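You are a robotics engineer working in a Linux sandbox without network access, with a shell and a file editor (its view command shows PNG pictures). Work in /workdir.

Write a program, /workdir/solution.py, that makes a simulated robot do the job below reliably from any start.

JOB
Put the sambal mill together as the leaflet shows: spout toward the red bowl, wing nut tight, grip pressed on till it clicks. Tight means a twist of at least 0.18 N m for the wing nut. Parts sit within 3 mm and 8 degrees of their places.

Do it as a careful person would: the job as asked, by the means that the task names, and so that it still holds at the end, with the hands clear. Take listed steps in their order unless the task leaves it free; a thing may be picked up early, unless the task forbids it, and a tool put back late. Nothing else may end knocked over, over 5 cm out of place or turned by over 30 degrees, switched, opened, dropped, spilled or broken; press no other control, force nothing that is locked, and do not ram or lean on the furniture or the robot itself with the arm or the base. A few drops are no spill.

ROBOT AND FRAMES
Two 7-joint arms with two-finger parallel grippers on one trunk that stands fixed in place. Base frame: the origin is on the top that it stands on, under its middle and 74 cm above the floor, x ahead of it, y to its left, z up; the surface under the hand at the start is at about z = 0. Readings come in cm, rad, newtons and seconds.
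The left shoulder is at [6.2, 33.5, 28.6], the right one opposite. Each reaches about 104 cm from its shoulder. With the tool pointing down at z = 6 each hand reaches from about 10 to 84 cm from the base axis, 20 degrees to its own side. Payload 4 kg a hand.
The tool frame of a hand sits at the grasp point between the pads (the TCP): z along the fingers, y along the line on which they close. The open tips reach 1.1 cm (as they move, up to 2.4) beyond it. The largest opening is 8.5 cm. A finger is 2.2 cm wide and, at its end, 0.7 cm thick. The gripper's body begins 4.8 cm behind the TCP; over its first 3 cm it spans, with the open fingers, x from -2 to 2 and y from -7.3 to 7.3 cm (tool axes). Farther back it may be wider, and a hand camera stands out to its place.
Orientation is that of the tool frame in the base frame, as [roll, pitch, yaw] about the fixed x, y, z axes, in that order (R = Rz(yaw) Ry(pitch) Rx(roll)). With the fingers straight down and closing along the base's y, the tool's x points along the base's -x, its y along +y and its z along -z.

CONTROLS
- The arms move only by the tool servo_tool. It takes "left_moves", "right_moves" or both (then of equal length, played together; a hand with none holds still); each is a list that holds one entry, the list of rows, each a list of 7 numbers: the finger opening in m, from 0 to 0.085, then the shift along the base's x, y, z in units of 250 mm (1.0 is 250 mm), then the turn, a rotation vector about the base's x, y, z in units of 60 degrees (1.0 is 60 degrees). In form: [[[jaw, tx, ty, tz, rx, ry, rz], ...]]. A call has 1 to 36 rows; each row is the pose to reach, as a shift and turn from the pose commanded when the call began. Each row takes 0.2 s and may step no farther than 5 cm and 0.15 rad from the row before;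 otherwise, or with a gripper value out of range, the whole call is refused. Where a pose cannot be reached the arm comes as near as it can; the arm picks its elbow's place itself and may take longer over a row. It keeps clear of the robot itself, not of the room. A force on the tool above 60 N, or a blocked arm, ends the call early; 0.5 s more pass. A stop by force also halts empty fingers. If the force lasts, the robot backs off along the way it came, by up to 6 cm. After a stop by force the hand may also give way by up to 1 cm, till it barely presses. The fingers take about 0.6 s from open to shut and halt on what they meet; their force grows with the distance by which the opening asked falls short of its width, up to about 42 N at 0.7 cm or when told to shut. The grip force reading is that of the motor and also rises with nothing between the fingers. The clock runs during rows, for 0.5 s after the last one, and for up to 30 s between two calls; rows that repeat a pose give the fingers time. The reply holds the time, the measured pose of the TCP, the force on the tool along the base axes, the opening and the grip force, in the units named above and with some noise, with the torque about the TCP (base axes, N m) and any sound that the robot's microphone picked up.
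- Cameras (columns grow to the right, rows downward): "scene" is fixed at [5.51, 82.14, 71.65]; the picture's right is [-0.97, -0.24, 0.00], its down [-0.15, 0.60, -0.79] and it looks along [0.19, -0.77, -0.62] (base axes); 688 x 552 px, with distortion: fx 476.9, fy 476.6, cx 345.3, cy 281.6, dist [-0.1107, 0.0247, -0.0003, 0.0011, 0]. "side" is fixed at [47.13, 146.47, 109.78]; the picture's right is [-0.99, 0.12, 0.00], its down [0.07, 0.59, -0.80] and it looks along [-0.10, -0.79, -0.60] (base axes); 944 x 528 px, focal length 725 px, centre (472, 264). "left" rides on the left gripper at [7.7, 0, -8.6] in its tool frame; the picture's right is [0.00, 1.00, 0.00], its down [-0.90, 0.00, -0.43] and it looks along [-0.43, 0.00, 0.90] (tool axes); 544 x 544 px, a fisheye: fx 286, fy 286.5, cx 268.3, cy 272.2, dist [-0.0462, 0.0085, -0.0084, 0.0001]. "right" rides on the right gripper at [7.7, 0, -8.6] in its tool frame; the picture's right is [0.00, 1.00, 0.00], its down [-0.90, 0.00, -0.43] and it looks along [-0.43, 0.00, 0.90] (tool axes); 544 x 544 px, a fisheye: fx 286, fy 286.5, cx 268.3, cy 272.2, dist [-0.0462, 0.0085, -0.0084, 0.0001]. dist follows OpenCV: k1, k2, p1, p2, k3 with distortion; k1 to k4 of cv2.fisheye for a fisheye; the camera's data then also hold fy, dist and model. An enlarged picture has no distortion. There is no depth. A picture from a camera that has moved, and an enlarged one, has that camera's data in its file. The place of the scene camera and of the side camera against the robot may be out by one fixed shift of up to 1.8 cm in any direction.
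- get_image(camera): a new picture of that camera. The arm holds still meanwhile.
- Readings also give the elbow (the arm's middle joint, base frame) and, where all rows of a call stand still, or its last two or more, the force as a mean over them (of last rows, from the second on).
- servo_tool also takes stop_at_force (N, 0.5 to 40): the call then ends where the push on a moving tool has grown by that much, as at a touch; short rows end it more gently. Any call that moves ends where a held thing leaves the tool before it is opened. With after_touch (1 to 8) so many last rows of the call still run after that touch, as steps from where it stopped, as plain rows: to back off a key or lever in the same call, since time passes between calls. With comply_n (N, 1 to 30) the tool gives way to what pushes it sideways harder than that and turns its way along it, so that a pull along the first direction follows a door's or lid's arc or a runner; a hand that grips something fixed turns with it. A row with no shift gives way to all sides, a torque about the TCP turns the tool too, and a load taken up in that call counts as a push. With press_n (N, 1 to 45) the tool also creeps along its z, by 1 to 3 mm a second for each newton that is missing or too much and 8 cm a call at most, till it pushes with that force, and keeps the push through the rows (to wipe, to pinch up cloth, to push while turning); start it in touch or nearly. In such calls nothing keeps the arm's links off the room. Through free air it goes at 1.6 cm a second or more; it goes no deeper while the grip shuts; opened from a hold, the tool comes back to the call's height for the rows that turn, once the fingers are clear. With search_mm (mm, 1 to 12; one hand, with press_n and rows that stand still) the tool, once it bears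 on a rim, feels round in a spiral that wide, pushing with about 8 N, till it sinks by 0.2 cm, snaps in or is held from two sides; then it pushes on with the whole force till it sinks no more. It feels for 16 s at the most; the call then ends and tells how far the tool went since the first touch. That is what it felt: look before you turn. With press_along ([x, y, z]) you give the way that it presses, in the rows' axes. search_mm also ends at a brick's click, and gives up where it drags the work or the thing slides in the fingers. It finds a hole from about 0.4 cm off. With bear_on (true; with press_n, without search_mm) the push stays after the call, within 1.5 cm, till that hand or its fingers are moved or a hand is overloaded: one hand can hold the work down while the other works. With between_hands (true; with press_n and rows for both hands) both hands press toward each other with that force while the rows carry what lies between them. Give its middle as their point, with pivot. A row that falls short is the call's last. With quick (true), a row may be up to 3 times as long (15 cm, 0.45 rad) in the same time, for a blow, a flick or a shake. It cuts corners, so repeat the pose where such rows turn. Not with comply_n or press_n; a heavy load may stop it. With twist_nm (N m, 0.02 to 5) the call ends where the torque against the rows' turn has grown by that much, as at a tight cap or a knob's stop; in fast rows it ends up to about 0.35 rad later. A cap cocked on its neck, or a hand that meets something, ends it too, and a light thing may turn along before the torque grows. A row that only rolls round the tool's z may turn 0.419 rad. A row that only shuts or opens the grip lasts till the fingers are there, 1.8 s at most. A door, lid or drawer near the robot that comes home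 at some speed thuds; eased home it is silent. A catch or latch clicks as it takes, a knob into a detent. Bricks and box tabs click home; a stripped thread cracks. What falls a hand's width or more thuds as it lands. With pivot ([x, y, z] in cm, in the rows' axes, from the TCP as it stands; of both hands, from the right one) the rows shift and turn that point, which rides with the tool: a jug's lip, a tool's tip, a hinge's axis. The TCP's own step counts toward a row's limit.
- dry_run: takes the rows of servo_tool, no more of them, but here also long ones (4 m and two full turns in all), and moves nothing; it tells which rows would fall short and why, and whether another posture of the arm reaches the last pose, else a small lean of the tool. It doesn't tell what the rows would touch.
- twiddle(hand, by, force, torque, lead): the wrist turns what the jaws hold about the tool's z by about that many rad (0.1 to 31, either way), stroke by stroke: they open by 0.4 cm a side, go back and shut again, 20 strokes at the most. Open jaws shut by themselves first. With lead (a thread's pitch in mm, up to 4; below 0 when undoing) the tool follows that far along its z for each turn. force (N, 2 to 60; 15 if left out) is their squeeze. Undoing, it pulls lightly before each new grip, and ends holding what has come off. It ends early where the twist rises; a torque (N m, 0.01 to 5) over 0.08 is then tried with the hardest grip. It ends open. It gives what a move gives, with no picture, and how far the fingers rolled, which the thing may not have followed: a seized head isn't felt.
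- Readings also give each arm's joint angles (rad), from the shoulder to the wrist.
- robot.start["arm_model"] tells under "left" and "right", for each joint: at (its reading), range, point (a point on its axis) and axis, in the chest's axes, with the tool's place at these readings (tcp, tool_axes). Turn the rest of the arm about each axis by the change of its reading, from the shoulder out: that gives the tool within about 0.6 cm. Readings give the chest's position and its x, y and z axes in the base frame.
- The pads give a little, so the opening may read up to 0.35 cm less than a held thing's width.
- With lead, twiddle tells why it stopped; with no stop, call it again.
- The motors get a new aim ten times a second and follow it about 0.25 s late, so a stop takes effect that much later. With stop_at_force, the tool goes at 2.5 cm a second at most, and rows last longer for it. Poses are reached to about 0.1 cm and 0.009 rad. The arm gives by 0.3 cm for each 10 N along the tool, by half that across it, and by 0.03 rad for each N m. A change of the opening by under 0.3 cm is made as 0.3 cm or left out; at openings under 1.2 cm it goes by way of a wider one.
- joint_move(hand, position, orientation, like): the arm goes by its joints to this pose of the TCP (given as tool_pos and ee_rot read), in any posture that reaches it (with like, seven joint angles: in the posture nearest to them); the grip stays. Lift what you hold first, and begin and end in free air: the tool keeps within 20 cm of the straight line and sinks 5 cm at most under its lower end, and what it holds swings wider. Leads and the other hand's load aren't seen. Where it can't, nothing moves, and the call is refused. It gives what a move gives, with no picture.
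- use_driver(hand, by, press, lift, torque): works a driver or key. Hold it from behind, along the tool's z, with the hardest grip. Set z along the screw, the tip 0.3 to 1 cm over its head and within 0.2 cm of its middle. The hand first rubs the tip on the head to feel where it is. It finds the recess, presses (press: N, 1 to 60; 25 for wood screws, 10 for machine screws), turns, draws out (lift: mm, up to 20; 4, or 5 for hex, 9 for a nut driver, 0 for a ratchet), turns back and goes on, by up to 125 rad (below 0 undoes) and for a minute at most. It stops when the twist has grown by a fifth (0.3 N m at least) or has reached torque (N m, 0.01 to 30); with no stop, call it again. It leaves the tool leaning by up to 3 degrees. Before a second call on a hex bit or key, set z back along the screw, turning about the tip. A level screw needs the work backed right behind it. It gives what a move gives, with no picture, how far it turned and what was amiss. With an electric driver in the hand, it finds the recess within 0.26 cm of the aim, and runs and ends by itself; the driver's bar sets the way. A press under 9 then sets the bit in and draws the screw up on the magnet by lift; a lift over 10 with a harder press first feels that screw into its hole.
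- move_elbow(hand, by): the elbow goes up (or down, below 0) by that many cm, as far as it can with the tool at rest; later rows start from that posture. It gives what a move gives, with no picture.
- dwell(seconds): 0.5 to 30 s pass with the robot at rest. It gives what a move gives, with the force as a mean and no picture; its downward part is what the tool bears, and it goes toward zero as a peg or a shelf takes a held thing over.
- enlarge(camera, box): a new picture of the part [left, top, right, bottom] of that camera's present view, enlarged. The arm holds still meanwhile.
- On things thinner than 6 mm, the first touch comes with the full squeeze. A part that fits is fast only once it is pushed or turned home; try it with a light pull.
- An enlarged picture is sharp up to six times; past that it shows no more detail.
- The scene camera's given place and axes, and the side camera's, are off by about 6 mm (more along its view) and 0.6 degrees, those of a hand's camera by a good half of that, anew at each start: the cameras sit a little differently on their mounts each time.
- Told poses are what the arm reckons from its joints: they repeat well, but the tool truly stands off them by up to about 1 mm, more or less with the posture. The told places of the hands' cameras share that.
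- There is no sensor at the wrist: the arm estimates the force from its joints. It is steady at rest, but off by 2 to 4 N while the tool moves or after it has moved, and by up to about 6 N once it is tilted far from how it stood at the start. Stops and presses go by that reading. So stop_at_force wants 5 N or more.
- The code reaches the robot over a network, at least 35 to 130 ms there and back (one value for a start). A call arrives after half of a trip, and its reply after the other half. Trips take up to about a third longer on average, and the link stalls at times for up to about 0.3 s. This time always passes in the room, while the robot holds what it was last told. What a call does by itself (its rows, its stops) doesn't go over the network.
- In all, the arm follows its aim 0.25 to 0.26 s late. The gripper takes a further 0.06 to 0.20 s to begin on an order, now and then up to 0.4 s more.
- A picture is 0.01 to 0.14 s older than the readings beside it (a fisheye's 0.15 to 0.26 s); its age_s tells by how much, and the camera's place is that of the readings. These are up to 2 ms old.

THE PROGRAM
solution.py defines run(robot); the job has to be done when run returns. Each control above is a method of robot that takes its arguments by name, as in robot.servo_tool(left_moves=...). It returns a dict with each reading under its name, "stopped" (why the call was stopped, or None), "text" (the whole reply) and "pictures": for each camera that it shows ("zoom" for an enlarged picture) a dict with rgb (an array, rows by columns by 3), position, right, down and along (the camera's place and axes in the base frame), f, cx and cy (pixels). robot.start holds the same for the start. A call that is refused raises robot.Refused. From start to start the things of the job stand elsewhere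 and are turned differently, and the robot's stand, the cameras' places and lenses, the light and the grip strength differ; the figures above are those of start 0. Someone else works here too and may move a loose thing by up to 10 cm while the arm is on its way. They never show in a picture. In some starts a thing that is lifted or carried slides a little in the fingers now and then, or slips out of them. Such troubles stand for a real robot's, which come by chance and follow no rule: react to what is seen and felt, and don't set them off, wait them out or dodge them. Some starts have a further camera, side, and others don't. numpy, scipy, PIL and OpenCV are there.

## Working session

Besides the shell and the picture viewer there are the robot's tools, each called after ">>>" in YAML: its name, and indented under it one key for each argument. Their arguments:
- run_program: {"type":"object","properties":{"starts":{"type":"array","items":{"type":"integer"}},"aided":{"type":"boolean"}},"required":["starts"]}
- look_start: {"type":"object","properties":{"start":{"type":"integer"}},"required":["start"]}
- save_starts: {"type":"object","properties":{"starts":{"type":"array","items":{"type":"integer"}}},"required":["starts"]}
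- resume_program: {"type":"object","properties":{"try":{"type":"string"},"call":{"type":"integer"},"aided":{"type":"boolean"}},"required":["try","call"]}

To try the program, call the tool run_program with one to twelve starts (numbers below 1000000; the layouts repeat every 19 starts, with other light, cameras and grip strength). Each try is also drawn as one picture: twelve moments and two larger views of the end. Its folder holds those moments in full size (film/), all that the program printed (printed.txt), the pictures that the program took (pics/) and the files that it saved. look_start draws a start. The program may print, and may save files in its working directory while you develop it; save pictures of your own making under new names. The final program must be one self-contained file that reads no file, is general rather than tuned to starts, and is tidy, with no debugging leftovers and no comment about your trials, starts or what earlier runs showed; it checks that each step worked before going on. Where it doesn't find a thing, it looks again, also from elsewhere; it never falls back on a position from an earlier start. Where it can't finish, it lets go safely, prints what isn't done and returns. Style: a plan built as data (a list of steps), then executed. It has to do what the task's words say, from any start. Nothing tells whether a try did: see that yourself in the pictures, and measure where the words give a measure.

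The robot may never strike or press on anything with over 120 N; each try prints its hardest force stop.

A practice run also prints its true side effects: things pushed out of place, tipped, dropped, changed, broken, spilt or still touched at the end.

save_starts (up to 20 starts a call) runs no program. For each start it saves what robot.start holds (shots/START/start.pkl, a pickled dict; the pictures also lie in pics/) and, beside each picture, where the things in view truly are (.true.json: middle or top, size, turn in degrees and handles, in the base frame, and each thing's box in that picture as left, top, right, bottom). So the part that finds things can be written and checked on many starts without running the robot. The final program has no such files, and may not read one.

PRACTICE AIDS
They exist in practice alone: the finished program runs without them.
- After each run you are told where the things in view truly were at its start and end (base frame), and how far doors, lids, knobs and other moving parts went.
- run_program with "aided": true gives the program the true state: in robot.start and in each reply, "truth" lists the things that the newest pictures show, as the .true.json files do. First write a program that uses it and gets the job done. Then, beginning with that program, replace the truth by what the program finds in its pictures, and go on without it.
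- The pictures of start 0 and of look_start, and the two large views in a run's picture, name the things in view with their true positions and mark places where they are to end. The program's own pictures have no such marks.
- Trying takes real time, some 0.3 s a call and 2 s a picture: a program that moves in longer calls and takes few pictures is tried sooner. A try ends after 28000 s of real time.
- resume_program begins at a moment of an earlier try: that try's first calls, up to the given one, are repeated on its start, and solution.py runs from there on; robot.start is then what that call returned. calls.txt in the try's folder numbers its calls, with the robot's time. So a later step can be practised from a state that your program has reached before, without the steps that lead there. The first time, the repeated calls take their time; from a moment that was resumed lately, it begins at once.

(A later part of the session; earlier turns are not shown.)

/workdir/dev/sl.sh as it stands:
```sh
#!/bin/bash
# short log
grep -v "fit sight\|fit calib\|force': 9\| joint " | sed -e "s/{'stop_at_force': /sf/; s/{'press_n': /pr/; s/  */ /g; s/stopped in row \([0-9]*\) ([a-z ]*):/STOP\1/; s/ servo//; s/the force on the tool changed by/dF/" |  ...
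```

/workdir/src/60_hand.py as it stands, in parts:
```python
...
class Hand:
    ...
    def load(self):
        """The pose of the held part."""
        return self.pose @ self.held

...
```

```bash
cd /workdir; awk '/== wing nut/,0' runs/018_start0/log.txt | dev/sl.sh 170 | head -230
```

```text
== wing nut screwed tight cpu 256
[293 606s] l [28.93 2.8 30.01] F [-0.5 0.6 1.6] Mz -0.08 w 3.28 
[303 621s] l [18.14 45.7 2.79] F [0.5 0.5 1.6] Mz -0.02 w 1.83 
[304 622s] l [18.21 45.71 4.84] z=2.05 F [1.4 0.8 3.1] Mz -0.18 w 1.83 
[305 624s] l [18.21 45.76 11.79] z=9.00 F [1.7 1. 1.4] Mz -0.05 w 1.83 
[308 632s] l sf7.0} [39.06 31.32 4.37] z=1.58 F [-0.3 -0.2 -0.3] Mz 0.17 w 1.83 
[309 634s] l sf7.0} [39. 31.28 2.77] z=-0.02 F [0.6 0.1 2.8] Mz 0.16 w 1.83 
[310 636s] l [38.99 31.27 2.57] F [ 1.1 0.1 -0.1] Mz 0.32 w 2.65 
[311 637s] l [39.06 26.5 10.29] F [1.4 0.2 0.6] Mz 0.01 w 2.65 
[313 640s] l [39.05 26.54 10.23] F [1.5 0. 0.6] Mz 0.04 w 3.32 
[323 655s] l [38.92 31.8 2.69] F [-0.7 -0.1 1. ] Mz -0.01 w 1.83 
[324 656s] l [38.89 31.83 4.76] z=2.07 F [-0.2 -0.4 0.3] Mz -0.18 w 1.83 
[325 657s] l [38.97 31.78 11.76] z=9.07 F [-0.1 0.2 -0.1] Mz -0.05 w 1.83 
[328 663s] r [ 34.97 -46.52 42.52] F [-0.9 0.9 1.9] Mz 0.15 w 8.53 
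 fit fitted wing nut [0.07 0.01 0.1 ] [-1.3 0.3 0.3] sup 0.65 [-0.03 -0.01 -0.13] [ 0.03 -0.01 -0.14]
 fit fitted wing nut [0.07 0.01 0.1 ] [-1.3 0.3 0.3] sup 0.65 [-0.03 -0.01 -0.13] [ 0.03 -0.01 -0.14]
[333 674s] l sf12.0} [28.85 2.9 24.21] z=21.62 F [-0.2 0.5 -0.3] Mz 0.05 w 1.83 
 fit fitted wing nut [-0.03 0. -0.08] [0.9 0.1 1. ] sup 0.69 [-0.04 -0. -0.03] [ 0.03 0.02 -0.07]
[336 676s] l sf12.0} [28.83 2.99 23.89] z=21.22 F [-0.7 1.1 -0.4] Mz 0.05 w 1.83 
[337 679s] l sf7.0} [28.83 2.93 22.96] z=20.29 F [-1.8 0.7 0.3] Mz 0.07 w 1.83 STOP13 dF as much as was asked; the commanded pose now lies on the row's line, as far along
[338 684s] l pr4.0} [29.14 2.95 22.91] z=20.24 F [4.9 1.1 3.5] Mz 0.0 w 1.83 
[339 686s] l sf7.0} [29.14 2.95 22.91] z=20.24 F [ 2.6 0.1 -0.4] Mz 0.02 w 1.83 STOP5 dF as much as was asked; the commanded pose now lies on the row's line, as far along
[340 687s] l [28.82 2.98 22.91] z=20.24 F [ 0.8 -0.1 0. ] Mz -0.06 w 5.56 
[341 690s] l [28.86 2.91 22.92] z=20.25 F [-0.4 -1.5 0.1] Mz 0.09 w 5.52 
[342 692s] l [28.88 2.96 22.89] z=20.22 F [-0.6 -1. 0.9] Mz -0.04 w 1.83 
[343 696s] l {'twist_nm': 0.2} [29.12 2.95 22.83] z=20.16 F [5.9 3.6 0. ] Mz 0.04 w 1.83 
 went 1.0005069573828973
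 snap [20.1, 22.2] -1.0 crank [16.2, 20.2] -90.0 washer [18.6, 19.7] 7.0
[345 698s] l [29.12 2.95 22.82] z=20.15 F [ 1.1 0.9 -0.1] Mz 0.0 w 5.52 
[346 701s] l [28.85 2.86 22.9 ] z=20.23 F [ 0.3 0.6 -0.3] Mz -0.09 w 5.52 
[347 702s] l [28.9 2.97 22.8 ] z=20.13 F [ 1.6 2.6 -0.3] Mz -0.02 w 1.83 
[348 707s] l {'twist_nm': 0.2} [29.1 2.95 22.75] z=20.08 F [4.1 1.8 0.8] Mz 0.03 w 1.83 
 went 1.000825267269081
 snap [20.1, 22.1] 180.0 crank [16.2, 20.2] -90.0 washer [18.6, 19.7] 7.0
[350 709s] l [29.1 2.95 22.75] z=20.08 F [0.6 0.3 0.7] Mz -0.01 w 5.52 
[351 712s] l [28.84 2.88 22.8 ] z=20.13 F [-1.3 -0.1 -0.2] Mz -0.09 w 5.52 
[352 713s] l [28.84 2.95 22.8 ] z=20.13 F [ 0. -0.9 0. ] Mz -0.07 w 1.83 
[353 715s] l {'twist_nm': 0.2} [28.91 3.02 22.78] z=20.11 F [-0.6 2.1 -0.9] Mz 0.04 w 1.83 STOP4 the torque grew by the amount asked; the commanded pose is now the measur
 went 0.2626056561016272
 snap [20.0, 22.1] 132.0 crank [16.2, 20.2] -90.0 washer [18.6, 19.7] 7.0
[355 720s] l {'twist_nm': 0.2} [28.95 3.06 22.77] z=20.10 F [-0.8 0.5 0.5] Mz -0.01 w 1.83 
 went 26.64253747358327
 snap [20.0, 22.1] 105.0 crank [16.2, 20.2] -90.0 washer [18.6, 19.7] 7.0
[357 726s] l {'twist_nm': 0.3} [29. 3.1 22.75] z=20.08 F [ 3.1 -0.6 -0.4] Mz 0.0 w 1.83 
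 went 26.98631215066178
 snap [20.0, 22.1] 78.0 crank [16.2, 20.2] -90.0 washer [18.6, 19.7] 7.0
[359 733s] l {'twist_nm': 0.3} [29.05 3.08 22.74] z=20.07 F [3.6 0.4 0.5] Mz -0.1 w 1.83 
 went 26.929016371148677
 snap [20.0, 22.1] 52.0 crank [16.2, 20.2] -90.0 washer [18.6, 19.7] 7.0
[361 740s] l {'twist_nm': 0.3} [29.08 3.02 22.73] z=20.06 F [ 5.3 -2.3 1.3] Mz 0.07 w 1.83 
 went 27.043607930174883
 snap [20.0, 22.1] 25.0 crank [16.2, 20.2] -90.0 washer [18.6, 19.7] 7.0
[363 742s] l [29.08 3.02 22.72] F [-0.3 -0.3 1.2] Mz 0.01 w 2.65 
[364 744s] l [28.79 3.12 31.77] F [ 1.4 -0.3 0.5] Mz -0.12 w 2.65 
 fit leave wing nut [ 0.04 -0.1 0.59] [-0.7 -0.7 0.8] sup 0.63
 TRUTH {'centre': [29.0, 3.0, 21.0], 'yaw': 25.0, 'foot_top_z': [20.0, 22.1]}
STATE 8 366
== grip pressed on the crank's pin cpu 266
[368 753s] r [ 22.29 -21.92 28.44] F [-0.7 -1.7 2.9] Mz 0.12 w 4.52 
[379 769s] r [16.8 13.7 5.3] F [-0.6 -1.1 0.6] Mz 0.09 w 2.93 
[380 770s] r [16.77 13.74 7.31] z=2.01 F [-1. 1.3 -0.3] Mz -0.1 w 2.93 
[381 772s] r [16.72 13.77 14.27] z=8.97 F [-2.4 -0.8 1.3] Mz 0.21 w 2.93 
[384 779s] l [34.97 46.53 42.5 ] F [ 0.8 -2.4 0.1] Mz 0.13 w 8.53 
 fit fitted crank grip [-0.24 -0.02 0.04] [-0.5 0.3 0. ] sup 0.90 [0.03 0.1 0.06] [-0.22 0.03 -0.01]
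 fit fitted crank grip [-0.24 0.13 0.05] [-0.5 0.3 -0. ] sup 0.90 [0.03 0.1 0.06] [-0.22 0.04 -0.01]
[389 787s] r sf12.0} [29.06 -7.05 25.96] z=20.70 F [-0.2 -0.2 0.6] Mz 0.18 w 2.93 
 fit fitted crank grip [-0.02 -0.05 -0.04] [ 0.2 0.1 -0. ] sup 0.91 [0.03 0.04 0.06] [-0.19 -0.01 -0.02]
[392 789s] r sf12.0} [29.03 -7.05 25.61] z=20.31 F [-0.6 -0.6 1.3] Mz 0.27 w 2.93 
[393 795s] r sf7.0} [29.02 -7.05 23.17] z=17.87 F [-0.4 -1.1 2.8] Mz 0.2 w 2.93 
[394 796s] r pr10} [29.1 -7.13 22.83] z=17.53 F [-1.6 -3.6 9.3] Mz 0.25 w 2.93 
 snap [17.5, 23.4] -91.0 crank [16.0, 20.2] -89.0 washer [18.6, 19.8] 8.0
[396 798s] r pr15} [29.09 -7.19 22.52] z=17.22 F [-1.9 -5.4 12.4] Mz 0.27 w 2.93 
 snap [17.2, 23.1] -90.0 crank [16.0, 20.2] -89.0 washer [18.6, 19.8] 8.0
[398 800s] r pr20} [29.15 -7.25 22.29] z=16.99 F [-2.3 -7.9 19.1] Mz 0.29 w 2.93 
 snap [16.9, 22.9] -90.0 crank [15.7, 20.3] -89.0 washer [18.5, 19.8] 8.0
[400 801s] r pr26} [29.19 -7.26 21.84] z=16.54 F [-2.6 -8.8 20.7] Mz 0.19 w 2.93 heard: snap
 snap [16.7, 22.8] -90.0 crank [15.7, 20.3] -89.0 washer [18.5, 19.9] 8.0
[402 803s] r pr32} [29.25 -7.03 20.81] z=15.51 F [-1.8 -6.4 23.6] Mz 0.3 w 2.93 
 snap [16.6, 22.8] -90.0 crank [15.6, 20.3] -89.0 washer [18.5, 19.9] 9.0
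[404 805s] r sf6} [29.15 -7.09 20.91] z=15.61 F [-0.9 -3.6 12.6] Mz 0.18 w 2.93 
 snap [16.8, 22.9] -91.0 crank [15.8, 20.3] -89.0 washer [18.6, 19.8] 8.0
[406 807s] r [29.17 -7.01 21.15] F [-1.2 -0.8 1.8] Mz 0.27 w 3.77 
[407 809s] r [28.84 -7.06 29.48] F [-1.8 -1.2 -0.5] Mz 0.18 w 3.77 
 fit leave crank grip [ 0.1 -0.26 -0.75] [1.8 0.8 0. ] sup 0.68
 TRUTH {'centre': [29.2, -7.3, 20.2], 'yaw': -90.0, 'foot_top_z': [17.1, 23.2]}
STATE 9 409
== overtight cpu 271
[411 819s] l [42.99 1.08 24.49] F [ 0.2 -0.1 0.5] Mz -0.03 w 3.23 
[414 834s] l [28.91 2.91 22.2 ] F [ 1.4 -1.6 0.8] Mz 0.14 w 1.83 
j7 1.772
[415 835s] l [28.91 2.92 22.2 ] F [ 1.7 -3. 0.7] Mz 0.22 w 1.83 
 yaw -156.4
[416 836s] l [28.91 2.92 22.2 ] F [ 1.5 -0.7 0.7] Mz 0.12 w 1.83 
 yaw -158.4
[417 837s] l [28.91 2.92 22.19] F [ 0.7 -0.7 0.8] Mz 0.17 w 1.83 
 yaw -160.2
[418 838s] l [28.91 2.92 22.19] F [ 0.6 -0.3 1.3] Mz 0.15 w 1.83 
 yaw -162.2
[419 839s] l [28.91 2.92 22.19] F [-0.3 -0.4 2.1] Mz 0.16 w 1.83 
 yaw -164.4
[420 840s] l [28.91 2.93 22.19] F [-0.3 -0.7 1.6] Mz 0.05 w 1.83 
 yaw -166.5
[421 841s] l [28.91 2.93 22.19] F [-0.3 -0.8 1.3] Mz 0.02 w 1.83 
 yaw -168.3
[422 842s] l [28.91 2.93 22.19] F [-0.7 -0.6 0.8] Mz 0.03 w 1.83 
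 yaw -170.3
[423 843s] l [28.9 2.93 22.19] F [-0.3 -0.4 0.9] Mz 0.14 w 1.83 
 yaw -172.3
[424 844s] l [28.9 2.94 22.19] F [-0.1 0.1 1. ] Mz 0.11 w 1.83 
 yaw -174.3
[425 844s] l [28.9 2.94 22.19] F [-0.4 0.4 0.7] Mz 0.06 w 1.83 
 yaw -176.5
[426 846s] l [28.9 2.94 22.19] F [0.6 0.7 1. ] Mz 0.1 w 1.83 
 yaw -178.3
[427 846s] l [28.9 2.95 22.19] F [1.1 1.1 1.5] Mz 0.1 w 1.83 
 yaw 179.5
[428 847s] l [28.9 2.95 22.19] F [0.7 0.8 1.4] Mz 0.06 w 1.83 
 yaw 177.7
[429 848s] l [28.9 2.95 22.19] F [1.7 1.2 0.3] Mz 0.11 w 1.83 
 yaw 175.5
[430 849s] l [28.9 2.96 22.19] F [1.9 1.8 0.3] Mz 0.14 w 1.83 
 yaw 173.7
[431 850s] l [28.9 2.96 22.19] F [1.5 1.8 0.2] Mz 0.18 w 1.83 
 yaw 171.5
[432 851s] l [28.9 2.96 22.18] F [1.2 1.9 0.2] Mz 0.18 w 1.83 
 yaw 169.7
[433 852s] l [28.91 2.96 22.18] F [1.3 1.8 0. ] Mz 0.07 w 1.83 
 yaw 167.5
[434 853s] l [28.91 2.97 22.18] F [ 1.4 1.7 -0.1] Mz 0.09 w 1.83 
 yaw 165.7
[435 854s] l [28.91 2.97 22.18] F [0.5 1. 0.3] Mz 0.11 w 1.83 
 yaw 163.5
[436 855s] l [28.91 2.97 22.18] F [0.2 1.2 0.1] Mz 0.07 w 1.83 
 yaw 161.7
[437 856s] l [28.91 2.98 22.18] F [ 0.8 0.4 -0.5] Mz 0.07 w 1.83 
 yaw 159.6
[438 857s] l [28.91 2.98 22.18] F [ 0.9 0.5 -0.4] Mz 0.0 w 1.83 
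 yaw 157.8
[439 858s] l [28.91 2.98 22.18] F [0.5 1. 0.9] Mz -0.04 w 1.83 
 yaw 155.6
[440 859s] l [28.91 2.98 22.18] F [-0.2 0.3 0.7] Mz 0.14 w 1.83 
 yaw 153.5
[441 860s] l [28.91 2.99 22.18] F [0.3 0. 1.2] Mz 0.12 w 1.83 
 yaw 151.7
[442 861s] l [28.91 2.99 22.18] F [0.2 0.6 1.2] Mz 0.1 w 1.83 
 yaw 149.7
[443 862s] l [28.92 2.99 22.18] F [-0.2 0.4 1.1] Mz 0.15 w 1.83 
 yaw 147.5
[444 862s] l [28.92 2.99 22.18] F [-0.9 0.4 1.3] Mz 0.17 w 1.83 
 yaw 145.7
[445 864s] l [28.92 3. 22.18] F [-0.8 0.5 1. ] Mz 0.16 w 1.83 
 yaw 143.6
[446 864s] l [28.92 3. 22.18] F [-1.1 -0.1 1.1] Mz 0.09 w 1.83 
 yaw 141.8
[447 865s] l [28.92 3. 22.17] F [-1.1 0.4 1.2] Mz 0.07 w 1.83 
 yaw 139.6
[448 866s] l [28.93 3. 22.17] F [-1.2 0.4 1.4] Mz 0.17 w 1.83 
 yaw 137.7
[449 867s] l [28.93 3.01 22.17] F [-1.8 -0.5 1.4] Mz 0.14 w 1.83 
 yaw 135.5
[450 868s] l [28.93 3.01 22.17] F [-1.5 -0.3 1.5] Mz 0.04 w 1.83 
 yaw 133.7
[451 869s] l [28.93 3.01 22.17] F [-0.3 -0.2 0.8] Mz 0.05 w 1.83 
 yaw 131.6
[452 870s] l [28.93 3.01 22.17] F [-0.1 -0.6 0.8] Mz 0.06 w 1.83 
 yaw 129.7
[453 871s] l [28.94 3.01 22.17] F [-0.9 -0.8 0.2] Mz 0.07 w 1.83 
 yaw 127.6
[454 872s] l [28.95 3. 22.19] F [-1. -0.3 0.2] Mz 0.11 w 1.83 
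 yaw 125.8
[455 873s] l [28.95 3. 22.18] F [-0.8 -0.4 -0.3] Mz 0.08 w 3.32 
[456 875s] l [28.86 2.96 31.24] F [ 0.3 -0.2 2.1] Mz -0.22 w 3.32 
STATE 10 456
```

```bash
cd /workdir; cat dev/resume.py dev/e5.py; awk '/== hopper/,0' runs/018_start7/log.txt | dev/sl.sh 170 | head -70; ls runs/018_start7
```

```text
def restore(robot):
    st=pickle.loads(zlib.decompress(base64.b64decode(STATE))); by={t.name:t for t in PARTS+[MILL,BOWL,PEG_BOARD]}
    robot=Spy(robot); robot.start={**robot.start,**st['start']}; DEV['T']={**st['T'],**DEV['T']}; DEV['n']=st['n']
    c=Cell(robot); DEV['cell']=c; fill_from_truth(c,DEV['T'])
    c.places={by[k]:v for k,v in st['places'].items()}; c.mounted=[by[k] for k in st['mounted']]
    for h,f,j,(p,held,*span) in zip(c.hands,st['fix'],st['jaw'],st['held']): h.lens.fix=f; h.jaw=j; h.part=by.get(p); h.held=held; h.span=(span or [0])[0]
    Cell.find=truth_find
    return c
def nut_exp(c,seat):
    h,goal=present(c,seat); save_state(c,'nut')
    def snap(): h.other.look(apply(h.load,NUT.outline()*1.5)); t=DEV['T']['wing nut']; log('   nut',t['centre'],t['yaw'],'crank',DEV['T']['crank']['foot_top_z'],DEV['T']['crank']['yaw'])
    lower(h,19.4,0.1); snap()
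    for k in range(26):
        h.play([np.r_[0,0,0,0,0,-np.pi*(i+1)/24] for i in range(24)],press_n=4,twist_nm=.25)
        if k==0 or h.stopped: log(h.readings['text'].split('\n')[0][:400])
        if k<3 or k%4==0 or h.stopped: snap()
        if h.stopped: break
        if k==0: h.shift([0,0,.3],.1,stop_at_force=5); snap(); lower(h,h.load[2,3]-.3,.1)
        h.set_jaw(5.5); h.play([np.r_[0,0,0,0,0,np.pi*(i+1)/8] for i in range(8)]); h.set_jaw(.8)
    h.call('dwell',seconds=1); let_go(c,h,h.load); c.mounted.append(NUT)
PLAN.append(Step('nut',nut_exp,Seat(NUT,frame(19.46*UP),swing=-np.pi)))
== hopper on the upper burr cpu 34
[174 355s] l [33.38 38.76 25.32] F [ 0.8 -2.2 -2. ] Mz -0.11 w 2.16 
[184 370s] l [35.76 3.96 6.09] F [-0.2 0.6 1.9] Mz 0.04 w 0.8 
[185 371s] l [35.79 3.86 7.96] z=1.81 F [ 0.6 0.8 -1.9] Mz -0.03 w 0.76 
[186 372s] l [35.8 3.83 14.96] z=8.84 F [ 0.9 -1.8 -1.5] Mz 0.07 w 0.76 
[189 377s] r [ 37.98 -33.01 42.58] F [ 1.6 1.5 -1.5] Mz 0.12 w 8.52 
 fit fitted hopper [ 0.07 -0.29 0.04] [-3.1 1. -0. ] sup 0.65 [ 0.04 -0.15 -0.11] [ 0.15 0.01 -0. ]
 fit fitted hopper [0.01 0.15 0.07] [-1.4 0.5 -0. ] sup 0.40 [-0.31 0.05 0.56] [ 0.15 0.22 -0.02]
[196 395s] l sf12.0} [27.68 18.47 27.41] z=21.59 F [ 0. 0.1 -0.9] Mz 0.2 w 0.76 
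 fit fitted hopper [-0.04 -0.01 -0.01] [ 0.1 -0. -0. ] sup 0.80 [ 0.09 -0.11 -0.11] [ 0.15 -0.04 -0.04]
[199 397s] l sf12.0} [27.69 18.5 27.02] z=21.23 F [ 0.7 -0.1 0.1] Mz 0.15 w 0.76 
[200 405s] l sf7.0} [27.72 18.56 19.84] z=14.06 F [1.5 1.3 0.2] Mz 0.1 w 0.76 
[201 408s] l sf7.0} [27.7 18.52 17.45] z=11.69 F [ 1.3 0.6 -0.3] Mz 0.21 w 0.76 STOP15 dF as much as was asked; the commanded pose now lies on the row's line, as far alon
[202 415s] l pr7.0, 'search_mm': 2.5} [27.56 18.09 16.51] z=11.02 F [ 0.8 -0.2 1.5] Mz 0.28 w 0.76 STOP2 it sank and bears again, or is held from two sides; the commanded
 clock: 414.7
[203 416s] l sf7.0} [27.56 18.06 16.5 ] z=11.01 F [ 1.1 -0.6 1.7] Mz 0.32 w 0.76 STOP3 dF as much as was asked; the commanded pose now lies on the row's line, as far alon
 fit fitted hopper [0.03 0.07 0. ] [0.3 0.3 0. ] sup 0.81 [ 0.05 -0.16 -0.07] [ 0.16 -0. -0.07]
[206 419s] l [27.55 18.12 17.27] z=11.78 F [ 1.7 0.7 -1. ] Mz 0.23 w 0.76 
[207 420s] l sf12.0} [27.62 18.59 17.64] z=11.84 F [ 2.4 -0.3 -1.1] Mz 0.19 w 0.76 
 fit fitted hopper [-0.01 -0.04 -0. ] [-0.1 0.1 -0. ] sup 0.84 [ 0.07 -0.16 -0.06] [ 0.15 -0.02 -0.04]
[210 423s] l sf12.0} [27.63 18.53 17.14] z=11.33 F [ 1.8 -1.1 -1.1] Mz 0.17 w 0.76 
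[211 424s] l sf7.0} [27.66 18.5 16.64] z=10.86 F [1.7 0. 0.8] Mz 0.12 w 0.76 STOP4 dF as much as was asked; the commanded pose now lies on the row's line, as far along as
 fit fitted hopper [-0.01 0.01 -0.02] [-0.1 0. -0. ] sup 0.82 [ 0.06 -0.16 -0.05] [ 0.17 -0.02 -0.1 ]
[214 427s] l [27.66 18.51 16.64] F [1.2 0.6 0.8] Mz 0.08 w 1.48 
[215 429s] l [26.33 14.03 24.33] F [ 0.5 1.2 -0.1] Mz 0.03 w 1.48 
 fit leave hopper [-0.17 -0.01 0.16] [-0.6 0.1 0. ] sup 0.53
 TRUTH {'centre': [29.0, 23.0, 13.7], 'yaw': 164.0, 'foot_top_z': [10.8, 16.6]}
STATE 5 217
== crank on the upper burr's hexagon cpu 50
[225 454s] l [26.35 14.05 24.3 ] F [ 0.5 1.3 -0.2] Mz 0.03 w 4.6 
[235 474s] l [17.47 -9.01 2.45] F [-0.2 -0.8 0.8] Mz -0.01 w 2.88 
[236 475s] l [17.43 -9.02 4.49] z=2.04 F [ 0.4 -1.1 -3.1] Mz -0.08 w 2.88 
[237 476s] l [17.42 -9.07 11.53] z=9.08 F [-0.2 0. -1.3] Mz -0.03 w 2.88 
 TRUTH moved hopper [29.0, 23.0, 13.7] -> [28.9, 24.2, 14.2] 166.0
[239 481s] r [ 37.97 -32.96 42.58] F [ 1.6 0.8 -1.7] Mz 0.2 w 8.52 
 fit fitted crank [ 0.24 -0.12 0.13] [ 0.3 -3.5 -0.4] sup 0.23 [-0.13 0.2 -0.38] [ 0. -0.02 -0.07]
 fit fitted crank [ 0.07 0. -0.23] [-1.5 3.5 -0.9] sup 0.25 [-0.11 -0.06 0.14] [ 0. -0.01 -0.05]
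 TROUBLE the crank is not to be seen where the fingers should hold it
[245 494s] l sf20} [29.1 23.07 26.28] z=23.83 F [ 1. -2. -1.] Mz -0.04 w 2.88 
[246 495s] r [15.83 15.4 27.82] F [ 1.3 -0.3 -4.1] Mz 0.19 w 8.52 
== crank on the upper burr's hexagon cpu 61
[247 496s] r [15.83 15.4 27.82] F [ 1.2 -0.1 -4.2] Mz 0.16 w 8.52 
 fit fitted crank [ 0.16 -0.18 0.17] [ 0.7 -3.6 -0.2] sup 0.25 [-0.12 0.18 -0.3 ] [ 0.01 0. -0.01]
 fit fitted crank [ 0.19 0.05 -0.27] [-1.7 3.9 -1.6] sup 0.22 [-0.11 -0.04 0.11] [ 0.01 0.01 -0.01]
 TROUBLE the crank is not to be seen where the fingers should hold it
[251 504s] l sf20} [29.1 23.07 26.28] z=23.83 F [ 1. -2.1 -1. ] Mz -0.05 w 2.88 
[252 504s] r [15.83 15.4 27.82] F [ 1.3 -0.1 -4.2] Mz 0.17 w 8.52 
== crank on the upper burr's hexagon cpu 66
[253 506s] r [15.83 15.4 27.82] F [ 1.2 -0.3 -4.2] Mz 0.18 w 8.52 
 fit fitted crank [ 0.16 -0.16 0.12] [-0. -2.4 -0.4] sup 0.23 [-0.12 0.15 -0.31] [ 0.01 0. -0. ]
 fit fitted crank [ 0.29 0.09 -0.18] [-1.4 -0.8 -1.5] sup 0.24 [-0.11 0.01 -0.03] [ 0.01 0.01 -0.01]
 TROUBLE the crank is not to be seen where the fingers should hold it
[257 512s] l sf20} [29.09 23.08 26.36] z=23.91 F [ 0.6 -1.8 -1.4] Mz -0.05 w 2.88 
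[258 513s] r [15.83 15.4 27.82] F [ 1.2 -0.1 -4.2] Mz 0.16 w 8.52 
== crank on the upper burr's hexagon cpu 71
[259 514s] r [15.83 15.4 27.82] F [ 1.2 -0.1 -4.2] Mz 0.17 w 8.52 
 fit fitted crank [ 0.13 -0.05 -0.15] [-3.2 3. -0.7] sup 0.25 [-0.12 0.13 -0.26] [ 0. -0. 0.]
 fit fitted crank [ 0.31 -0.07 -0.33] [-1.9 -0.7 -1.6] sup 0.24 [-0.11 -0.01 0.05] [ 0.01 0. -0.01]
 TROUBLE the crank is not to be seen where the fingers should hold it
[263 520s] l sf20} [29.1 23.07 26.36] z=23.91 F [ 0.6 -1.8 -1.4] Mz -0.05 w 2.88 
[264 521s] r [15.83 15.4 27.82] F [ 1.4 -0.1 -4.1] Mz 0.18 w 8.52 
calls.txt
film
film.png
log.txt
ov031_sight_pan.jpg
ov033_sight_pan.jpg
ov035_sight_pan.jpg
ov037_sight_pan.jpg
ov046_fitted_pan.jpg
ov049_fitted_pan.jpg
ov055_fitted_pan.jpg
ov059_leave_pan.jpg
ov066_sight_burr.jpg
ov068_sight_burr.jpg
ov070_sight_burr.jpg
ov072_sight_burr.jpg
ov083_fitted_burr.jpg
ov086_fitted_burr.jpg
ov098_fitted_burr.jpg
ov102_leave_burr.jpg
ov108_sight_spacer.jpg
ov110_sight_spacer.jpg
ov112_sight_spacer.jpg
ov114_sight_spacer.jpg
ov124_fitted_spacer.jpg
ov127_fitted_spacer.jpg
ov132_fitted_spacer.jpg
ov136_leave_spacer.jpg
ov142_sight_burr.jpg
ov144_sight_burr.jpg
ov146_sight_burr.jpg
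ov148_sight_burr.jpg
ov158_fitted_burr.jpg
ov161_fitted_burr.jpg
ov168_fitted_burr.jpg
ov172_leave_burr.jpg
ov177_sight_hopper.jpg
ov179_sight_hopper.jpg
ov181_sight_hopper.jpg
ov183_sight_hopper.jpg
ov195_fitted_hopper.jpg
ov198_fitted_hopper.jpg
ov205_fitted_hopper.jpg
ov209_fitted_hopper.jpg
ov213_fitted_hopper.jpg
ov217_leave_hopper.jpg
ov228_sight_crank.jpg
ov230_sight_crank.jpg
ov232_sight_crank.jpg
ov234_sight_crank.jpg
ov244_fitted_crank.jpg
ov250_fitted_crank.jpg
ov256_fitted_crank.jpg
ov262_fitted_crank.jpg
pics
printed.txt
solution.py
state_0.txt
state_1.txt
state_2.txt
state_3.txt
state_4.txt
state_5.txt
```

View /workdir/runs/018_start7/ov244_fitted_crank.jpg

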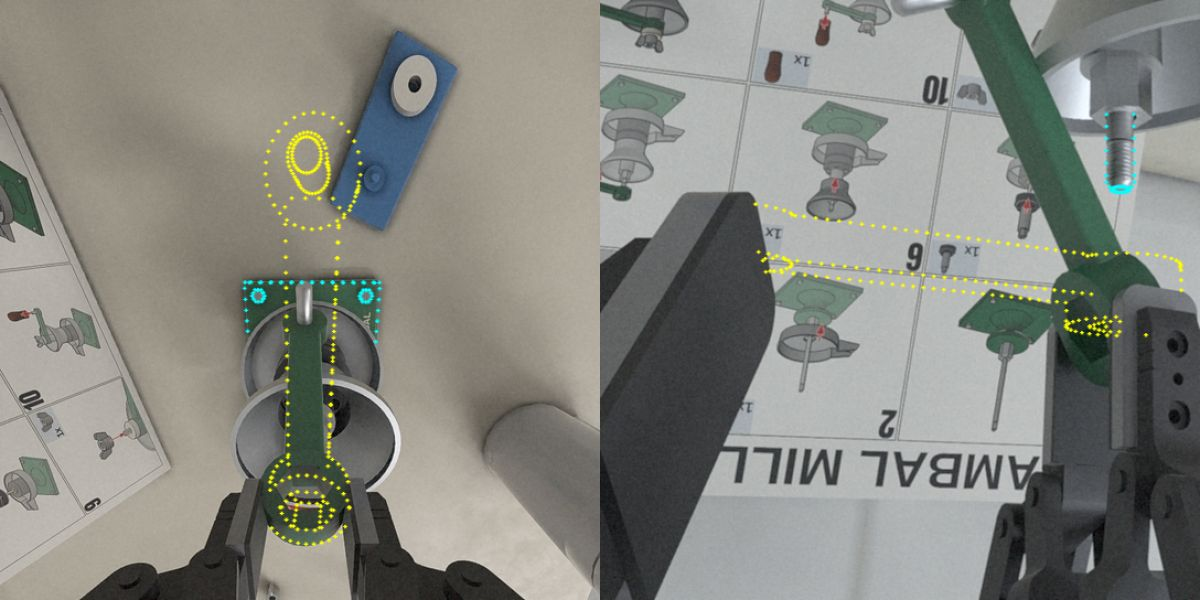

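```bash
cd /workdir; sed -n '215,246p' runs/018_start7/calls.txt | cut -c1-260; grep -n "joint" runs/018_start7/log.txt | sed -n '/\[21[6-9]\|\[22[0-9]\|\[23[0-9]\|\[24[0-3]/p' | cut -c1-150
```

```text
215 429.4 s servo_tool
216 429.4 s enlarge
217 429.5 s enlarge
218 440.6 s joint_move
219 442.5 s joint_move
220 444.5 s joint_move
221 446.9 s joint_move
222 448.6 s joint_move
223 450.3 s joint_move
224 452.0 s joint_move
225 453.6 s servo_tool
226 463.6 s joint_move
227 464.6 s dwell
228 464.7 s enlarge
229 467.2 s servo_tool
230 467.3 s enlarge
231 469.6 s servo_tool
232 469.7 s enlarge
233 471.8 s servo_tool
234 471.9 s enlarge
235 473.7 s servo_tool
236 475.0 s servo_tool
237 476.4 s servo_tool
238 480.1 s joint_move
239 481.1 s servo_tool
240 485.5 s joint_move
241 488.3 s joint_move
242 489.3 s dwell
243 489.4 s enlarge
244 489.5 s enlarge
245 494.0 s servo_tool
246 495.0 s servo_tool
200:[218 441s] r joint  [-1.84  8.91 45.93]  F [ 1.3  1.4 -4. ] Mz 0.11 w 8.52 
201:[219 442s] r joint  [ 8.13 -8.18 43.03]  F [ 0.5  1.3 -1.9] Mz 0.17 w 8.52 
202:[220 444s] r joint  [  7.84 -11.73  28.68]  F [ 2.2  2.4 -1.2] Mz 0.13 w 8.52 
203:[221 447s] r joint  [ 13.17 -18.38  44.11]  F [ 0.8  1.5 -2.4] Mz 0.07 w 8.52 
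204:[222 449s] r joint  [ 17.94 -22.    44.07]  F [-0.5  0.3 -3.2] Mz 0.09 w 8.52 
205:[223 450s] r joint  [ 29.27 -23.94  43.02]  F [-0.5  1.3 -1.1] Mz 0.07 w 8.52 
206:[224 452s] r joint  [ 38.   -33.    42.57]  F [ 1.6  0.8 -1.9] Mz 0.19 w 8.52 
208:[226 464s] l joint  [17.42 -9.06 11.5 ]  F [ 0.4 -0.7 -1.4] Mz -0.03 w 4.6 
220:[238 480s] l joint  [29.1  23.1  26.28] z=23.83 F [ 0.  -1.2 -1. ] Mz -0.07 w 2.88 
222:[240 486s] r joint  [14.51  0.82 32.35]  F [ 0.7 -0.2 -0.7] Mz 0.22 w 8.52 
223:[241 488s] r joint  [15.83 15.4  27.84]  F [ 1.3  0.  -3.9] Mz 0.16 w 8.52 
```

```bash
cd /workdir; awk '/== lower burr/,0' runs/018_start3/log.txt | grep -v "fit " | sed 's/  */ /g' | cut -c1-200 | head -40; echo; awk '/== lower burr/,0' runs/017_start3/log.txt | grep -v "fit " | sed 's/  */ /g' | cut -c1-200 | head -24; for r in 010 012 014 016 017; do grep -A12 '^CRANK = Part' runs/${r}_start0/solution.py | grep "holds\|leaning" | head -2; echo; done
```

```text
== lower burr on the boss cpu 15
[61 124s] r joint [16.11 -1.82 41.61] F [ 0.5 1.7 -0.1] Mz 0.03 w 4.03 
[62 129s] r joint [ 35.02 -46.57 42.58] F [1.3 0.7 0.6] Mz 0.11 w 4.03 
[63 130s] l servo [34.68 2.33 25.36] F [ 0.3 -0.7 0.8] Mz -0.05 w 7.03 
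[64 134s] l joint [28.56 9.09 24.67] F [ 1.2 -0.2 1. ] Mz -0.12 w 7.03 
[65 136s] l joint [32.81 14.56 9.67] F [ 1. -0.5 0.6] Mz -0.04 w 7.03 
[68 140s] l servo {'stop_at_force': 9.0} [31.4 12.9 6.97] F [ 0. -1. 0.8] Mz 0.05 w 7.03 
[70 142s] l servo {'stop_at_force': 9.0} [30.21 11.26 4.59] F [ 0.9 -2.2 -0.1] Mz 0.06 w 7.03 
[72 144s] l servo {'stop_at_force': 9.0} [29.21 10.04 2.74] F [ 1. -0.9 1.9] Mz 0.03 w 7.03 
[74 146s] l servo [29.27 10.04 2.76] F [ 1.9 -1.4 3.6] Mz -0.07 w 5.64 
[75 148s] l servo [29.25 10.05 4.69] z=1.93 F [ 0.9 -2. -3.7] Mz -0.17 w 5.64 
[76 149s] l servo [29.24 10.06 11.68] z=8.92 F [ 1.5 -1.8 -4.1] Mz -0.17 w 5.64 
[77 151s] l joint [29.05 9.45 12.86] z=10.07 F [ 0.4 -1.8 -0.2] Mz -0.08 w 4.52 stopped (left hand): the held thing left the tool; the commanded pose is now the measured one
 TROUBLE the left arm was stopped: stopped (left hand): the held thing left the tool; the commanded pose is now the measured one
[78 152s] l servo [29.05 9.46 12.85] F [ 0.3 -1.8 -0.3] Mz -0.08 w 5.31 
[79 153s] r servo [ 35.03 -46.55 42.57] F [0.9 0.7 0.3] Mz 0.07 w 4.85 
== lower burr on the boss cpu 18
 TROUBLE neither hand can get at the lower burr
[82 157s] l servo [29.05 9.46 12.85] F [ 0.3 -1.9 -0.3] Mz -0.08 w 6.11 
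[83 158s] r servo [ 35.03 -46.55 42.57] F [0.8 0.6 0.3] Mz 0.06 w 5.64 
== lower burr on the boss cpu 21
 TROUBLE neither hand can get at the lower burr
[84 161s] l servo [29.05 9.46 12.85] F [ 0.3 -1.8 -0.2] Mz -0.07 w 6.93 
[85 163s] r servo [ 35.04 -46.55 42.56] F [0.7 0.6 0.3] Mz 0.05 w 6.44 
== lower burr on the boss cpu 23
 TROUBLE neither hand can get at the lower burr
[86 166s] l servo [29.06 9.46 12.84] F [ 0.3 -1.9 -0.3] Mz -0.07 w 7.72 
[87 167s] r servo [ 35.04 -46.54 42.56] F [0.8 0.7 0.3] Mz 0.05 w 7.23 

== lower burr on the boss cpu 14
[64 125s] r joint [19.11 7.17 24. ] F [ 0.1 0.5 -0.1] Mz 0.0 w 4.03 
[65 127s] r joint [ 21.2 -16.34 44.24] F [-0.9 0.8 0.4] Mz 0.17 w 4.03 
[66 131s] r joint [ 34.94 -46.61 42.57] F [ 0. 0.1 -1. ] Mz 0.0 w 4.03 
[67 132s] l servo [34.7 2.39 25.37] F [-0.2 -1.3 -0.4] Mz -0.03 w 7.03 
[68 135s] l joint [32.79 14.53 24.65] F [ 0.3 -1.5 0.8] Mz -0.1 w 7.03 
[69 136s] l joint [32.82 14.55 9.64] F [ 2. -1.5 0.9] Mz -0.06 w 7.03 
[72 140s] l servo {'stop_at_force': 9.0} [31.38 12.86 6.97] F [ 0.1 -1.5 0.8] Mz 0.19 w 7.03 
[74 143s] l servo {'stop_at_force': 9.0} [30.27 11.37 4.67] F [ 0.5 -1.5 1. ] Mz 0.05 w 7.03 
[76 145s] l servo {'stop_at_force': 9.0} [29.28 10.03 2.67] F [ 0.1 -1.8 0.9] Mz 0.17 w 7.03 
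[78 147s] l servo [29.31 10.05 2.7 ] F [ 0.5 -0.7 0.8] Mz 0.02 w 5.64 
[79 148s] l servo [29.32 10. 4.66] z=1.96 F [ 0.8 -1.5 -4.5] Mz -0.02 w 5.64 
[80 150s] l servo [29.31 10. 10.35] z=7.65 F [ 0.3 -1.9 0.1] Mz -0.14 w 4.52 stopped in row 4 (left hand): the held thing left the tool; the commanded pose is now the measured one
 TROUBLE the lower burr is not properly in the fingers
[81 151s] l servo [29.3 10. 10.39] F [ 0. -1.1 0.1] Mz -0.14 w 5.31 
[82 152s] l servo [32.69 14.57 17.39] F [ 0.4 -2.4 -0.3] Mz -0.19 w 5.31 
[83 154s] r servo [ 34.95 -46.58 42.57] F [-0.1 0.2 -1. ] Mz -0.01 w 4.85 
== lower burr on the boss cpu 18
[86 156s] r joint [ 34.95 -46.58 42.57] F [-0.1 0.2 -1. ] Mz 0.0 w 4.85 
[87 158s] l servo [32.67 14.54 17.37] F [ 0.3 -2.4 -0.4] Mz -0.15 w 7.03 
[88 159s] l joint [32.85 13.23 9.6 ] F [ 0.5 -2. -0.4] Mz -0.07 w 7.03 
[91 163s] l servo {'stop_at_force': 9.0} [31.12 11.99 7.04] F [-0.1 -0.7 0.2] Mz 0.01 w 7.03 
[93 166s] l servo {'stop_at_force': 9.0} [29.48 10.86 4.58] F [-0.3 -1.4 0.6] Mz 0.08 w 7.03 
[95 168s] l servo {'stop_at_force': 9.0} [28.19 9.83 2.73] F [0.6 0. 1.4] Mz 0.09 w 7.03 


    leaning((4.8, 0, 0.15), 1.4, [0, 180]))

    leaning((4.8, 0, 0.15), 1.4, [0, 180]))

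    holds((0, 0, 0.15), 3.1, [0, 180]) + holds((0, 0, 0.15), 3.1, [-20, 20, 160, 200], cost=0.3)
    + leaning((0, 0, 0.15), 3.1, [0, 180], (18, -18, 32, -32)),
```

```bash
cd /workdir; cat runs/018_start3/printed.txt | head -30; echo ----; cat runs/018_start7/printed.txt | head; python -c "
import json
for t in json.load(open('shots/0/pics/000_scene.true.json'))['things']: print(t)" | cut -c1-330
```

```text
lower burr on the boss: the left arm was stopped: stopped (left hand): the held thing left the tool; the commanded pose is now the measured one
lower burr on the boss: neither hand can get at the lower burr
lower burr on the boss: neither hand can get at the lower burr
lower burr on the boss: neither hand can get at the lower burr
Not done: lower burr on the boss; brass spacer in the lower burr; upper burr on the spacer; hopper on the upper burr; crank on the upper burr's hexagon; nylon washer on the crank; wing nut screwed tight; grip pressed on the crank's pin; overtight
----
crank on the upper burr's hexagon: the crank is not to be seen where the fingers should hold it
crank on the upper burr's hexagon: the crank is not to be seen where the fingers should hold it
crank on the upper burr's hexagon: the crank is not to be seen where the fingers should hold it
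crank on the upper burr's hexagon: the crank is not to be seen where the fingers should hold it
Not done: crank on the upper burr's hexagon; nylon washer on the crank; wing nut screwed tight; grip pressed on the crank's pin; overtight
{'name': 'spouted pan', 'centre': [28.0, 28.4, 1.2], 'size': [14.5, 10.6, 2.4], 'yaw': -167.0, 'tilt': 0, 'foot_top_z': [0.0, 2.4], 'box': [254, 363, 332, 416]}
{'name': 'lower burr', 'centre': [42.3, 17.4, 1.5], 'size': [5.7, 5.7, 3.0], 'yaw': 106.0, 'tilt': 0, 'foot_top_z': [0.0, 3.0], 'box': [231, 322, 260, 351]}
{'name': 'brass spacer', 'centre': [18.4, -2.9, 1.9], 'size': [2.3, 2.3, 0.6], 'yaw': -57.0, 'tilt': 0, 'foot_top_z': [1.6, 2.2], 'box': [368, 289, 377, 296]}
{'name': 'upper burr', 'centre': [34.2, -18.8, 4.7], 'size': [5.7, 5.7, 9.4], 'yaw': 162.0, 'tilt': 0, 'foot_top_z': [0.0, 9.4], 'box': [314, 222, 335, 259]}
{'name': 'hopper', 'centre': [21.0, -29.3, 2.9], 'size': [9.6, 9.6, 5.8], 'yaw': -156.0, 'tilt': 0, 'foot_top_z': [0.0, 5.8], 'box': [363, 212, 380, 244]}
{'name': 'crank', 'centre': [41.8, -24.9, 1.5], 'size': [12.4, 2.9, 3.0], 'yaw': 89.0, 'tilt': 0, 'foot_top_z': [0.0, 3.0], 'box': [295, 222, 315, 250]}
{'name': 'nylon washer', 'centre': [21.5, -7.6, 2.1], 'size': [3.0, 3.0, 0.9], 'yaw': -57.0, 'tilt': 0, 'foot_top_z': [1.6, 2.5], 'box': [358, 273, 370, 283]}
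{'name': 'wing nut', 'centre': [17.8, 45.2, 1.0], 'size': [4.0, 1.9, 2.1], 'yaw': -128.0, 'tilt': 0, 'foot_top_z': [0.0, 2.1], 'box': [312, 470, 332, 488]}
{'name': 'crank grip', 'centre': [16.9, 13.8, 2.9], 'size': [3.0, 3.0, 5.8], 'yaw': 19.0, 'tilt': 0, 'foot_top_z': [0.0, 5.8], 'box': [358, 325, 373, 353]}
{'name': 'sambal bowl', 'centre': [29.0, 14.5, 2.1], 'size': [9.2, 9.0, 4.1], 'yaw': 180.0, 'tilt': 0, 'foot_top_z': [0.0, 4.1], 'box': [286, 314, 330, 350]}
{'name': 'leaflet', 'centre': [59.7, 3.7, 13.3], 'size': [42.0, 19.3, 26.5], 'yaw': -97.0, 'tilt': 0, 'foot_top_z': [0.0, 26.5], 'box': [88, 153, 275, 362]}
```

```bash
cd /workdir; for r in 017_start0 017_start2 017_start3 017_start7 017_start14 018_start0 018_start3 018_start7 018_start14; do echo $r; awk '/^==/{f=0} /fit fitted/{ if(f<1){print}; f++ }' runs/$r/log.txt | sed 's/  */ /g; s/ fit fitted//; s/\] \[[^]]*\] \[[^]]*\]$//' | cut -c1-75; done; for r in 010 014 015 016; do grep -A12 '^CRANK = Part' runs/${r}_start0/solution.py | sed -n 7,10p; echo; done
```

```text
017_start0
 spouted pan [ 0.04 -0.26 -0.43] [-5.1 -4. -0.4] sup 0.81 [ 0.01 -0.11 0.08
 lower burr [-0.19 0.01 0.04] [-0.2 0.1 0. ] sup 0.83 [ 0.14 -0.01 -0.02] [
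 brass spacer [-0.09 -0.04 0. ] [-0.1 -0.2 0. ] sup 0.76 [-0.02 0.01 0.01] 
 upper burr [-0.39 0.01 0.14] [0.3 2.6 3.2] sup 0.53 [-0.03 -0.04 -0.19] [ 
 hopper [-0.14 -0.02 0.11] [-1.3 2.4 -0. ] sup 0.80 [ 0.11 0. -0.11] [-0.02
 crank [ 0.05 -0.02 0.03] [ 0.7 0.3 -1.4] sup 0.79 [0.01 0.05 0.07] [0.01 0
 nylon washer [-0.16 0.01 0.1 ] [-0.8 1. 0. ] sup 0.83 [ 0.05 -0. -0.11] [ 
 wing nut [-0.19 -0.04 0.01] [-0.5 0.7 -0.5] sup 0.70 [-0.01 0.02 -0.03] [ 
017_start2
017_start3
 spouted pan [-0.05 0.14 0.1 ] [ 0.2 -0.2 0.1] sup 0.70 [-0.01 0. -0.09] [-
 lower burr [ 0.19 0.24 -0.06] [ 2.5 -2.7 0. ] sup 0.89 [0.02 0.02 0.08] [ 
 brass spacer [-0.2 -0.08 0.21] [-0.2 0.1 -0. ] sup 0.90 [ 0.04 0.04 -0.24]
 upper burr [0.08 0.03 0.03] [ 0.1 0.1 -0.1] sup 0.84 [ 0.02 -0.01 -0.04] [
 hopper [-0.01 0.23 -0.03] [2.2 1.6 0. ] sup 0.77 [-0.06 0.05 -0.01] [ 0.03
 crank [ 0.19 0.15 -0.06] [-1.6 -1.8 0.7] sup 0.43 [-0.05 -0.01 0.17] [-0.0
 nylon washer [0.09 0.32 0.07] [ 0.2 -0.2 -0. ] sup 0.85 [-0.01 -0.08 -0.15
 wing nut [0.22 0.23 0.02] [-0.2 -0. 1. ] sup 0.74 [ 0.05 0.02 -0.06] [0.04
017_start7
 spouted pan [ 0.36 0.08 -0.08] [-0.8 -0.7 0.4] sup 0.38 [ 0.18 0.09 -0.2 ]
 lower burr [0.06 0.2 0.07] [ 0.4 -0.4 0. ] sup 0.93 [-0.09 0.12 -0. ] [ 0.
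017_start14
 spouted pan [-0.05 0.03 0.05] [-0.1 -0.2 0.5] sup 0.70 [-0.01 0.01 -0.12] 
 lower burr [-0.03 0.1 0.04] [ 0.2 -0.1 0. ] sup 0.88 [0.07 0.04 0.03] [-0.
 brass spacer [0.02 0.21 0.11] [-0.7 -0.9 -0. ] sup 0.88 [ 0.06 0.18 -0.12]
018_start0
 spouted pan [-0.15 0.11 0.13] [ 0.2 0. -0. ] sup 0.77 [ 0. 0.04 -0.11] [ 0
 lower burr [-0.14 -0.05 0.04] [-0. 0.1 -0. ] sup 0.86 [0.11 0.01 0.03] [ 0
 brass spacer [0.02 0.01 0.11] [2.3 1.1 0. ] sup 0.84 [-0. 0.03 0.01] [ 0.0
 upper burr [-0.04 0.05 0.05] [ 0.1 -0. -0.3] sup 0.84 [-0.04 -0.03 -0.09] 
 hopper [-0.28 0.04 0.08] [-1.3 2.6 -0. ] sup 0.79 [ 0.11 -0.1 -0.07] [-0.0
 crank [ 0.07 -0.02 0.02] [ 0.4 0.5 -1.1] sup 0.77 [0.02 0.08 0.07] [0. 0.0
 nylon washer [-0.13 -0.01 0.06] [-0.8 0.9 -0. ] sup 0.87 [ 0. 0.03 -0.08] 
 wing nut [0.07 0.01 0.1 ] [-1.3 0.3 0.3] sup 0.65 [-0.03 -0.01 -0.13] [ 0.
 crank grip [-0.24 -0.02 0.04] [-0.5 0.3 0. ] sup 0.90 [0.03 0.1 0.06] [-0.
018_start3
 spouted pan [ 0.17 0.51 -0.01] [ 3. -0.1 0.7] sup 0.59 [ 0.03 0.03 -0.34] 
018_start7
 spouted pan [ 0.52 0.2 -0.29] [ 3.1 -5.5 0.5] sup 0.57 [ 0.25 0.1 -0.02] [
 lower burr [0.15 0.17 0.1 ] [ 0.3 -0.2 0. ] sup 0.88 [-0.12 0.09 -0.01] [ 
 brass spacer [0.11 0.13 0.14] [2.3 0.2 0. ] sup 0.87 [ 0.07 0.09 -0.11] [-
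 upper burr [ 0.03 -0.21 -0.01] [0.1 0. 0.1] sup 0.76 [-0.32 0.06 0.06] [0.
 hopper [ 0.07 -0.29 0.04] [-3.1 1. -0. ] sup 0.65 [ 0.04 -0.15 -0.11] [ 0.
 crank [ 0.24 -0.12 0.13] [ 0.3 -3.5 -0.4] sup 0.23 [-0.13 0.2 -0.38] [ 0. 
 crank [ 0.16 -0.18 0.17] [ 0.7 -3.6 -0.2] sup 0.25 [-0.12 0.18 -0.3 ] [ 0.
 crank [ 0.16 -0.16 0.12] [-0. -2.4 -0.4] sup 0.23 [-0.12 0.15 -0.31] [ 0.0
 crank [ 0.13 -0.05 -0.15] [-3.2 3. -0.7] sup 0.25 [-0.12 0.13 -0.26] [ 0. 
018_start14
 spouted pan [0.03 0.04 0.07] [ 0. -0. 0.7] sup 0.67 [-0.02 0.03 -0.09] [-0
 lower burr [-0.14 0.13 0. ] [ 0.2 -0.1 -0. ] sup 0.88 [0.08 0.05 0.05] [-0
 brass spacer [-0.03 0.18 0.09] [-0.2 -1. -0. ] sup 0.90 [ 0.04 0.14 -0.1 ]
 upper burr [-0.16 -0.07 -0.24] [-0.1 -0. -0.1] sup 0.84 [ 0.03 -0.06 0.27]
 hopper [-0.33 -0.04 -0.1 ] [-1.7 2.5 -0. ] sup 0.78 [ 0.01 0.09 -0.06] [-0
 crank [-0.11 0.07 0.08] [ 1.6 -1.5 2.6] sup 0.84 [-0.01 0.13 -0.04] [-0.01
 nylon washer [-0.12 0.13 0.05] [-1.2 1.2 0. ] sup 0.93 [ 0.01 0.1 -0.15] [
 wing nut [-0.13 0.15 0.1 ] [ 0.2 0.5 -0.8] sup 0.69 [ 0.01 0.14 -0.14] [-0
 crank grip [ 0.02 0.16 -0.02] [-0.6 -0.1 -0. ] sup 0.89 [ 0.07 0.24 -0. ] 
    2 * np.pi, 1.4,
    hold((3.2, 0, 0.2), 1.4, [180]) + hold((3.2, 0, 0.2), 1.4, [0], cost=0.8)
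    + hold((6.0, 0, 0.2), 1.4, [180], cost=0.4) + hold((6.0, 0, 0.2), 1.4, [0], cost=1.0))


    2 * np.pi, 1.4,
    hold((3.2, 0, 0.2), 1.4, [180]) + hold((3.2, 0, 0.2), 1.4, [0], cost=0.8)
    + hold((6.0, 0, 0.2), 1.4, [180], cost=0.4) + hold((6.0, 0, 0.2), 1.4, [0], cost=1.0),
    leaning((4.8, 0, 0.15), 1.4, [0, 180]))

    2 * np.pi, 1.4,
    hold((3.2, 0, 0.2), 1.4, [180]) + hold((3.2, 0, 0.2), 1.4, [0], cost=0.8)
    + hold((6.0, 0, 0.2), 1.4, [180], cost=0.4) + hold((6.0, 0, 0.2), 1.4, [0], cost=1.0),
    leaning((4.8, 0, 0.15), 1.4, [0, 180]))

    2 * np.pi, 1.4,
    hold((3.2, 0, 0.2), 1.4, [180]) + hold((3.2, 0, 0.2), 1.4, [0], cost=0.8)
    + hold((6.0, 0, 0.2), 1.4, [180], cost=0.4) + hold((6.0, 0, 0.2), 1.4, [0], cost=1.0),
    leaning((4.8, 0, 0.15), 1.4, [0, 180]))
```

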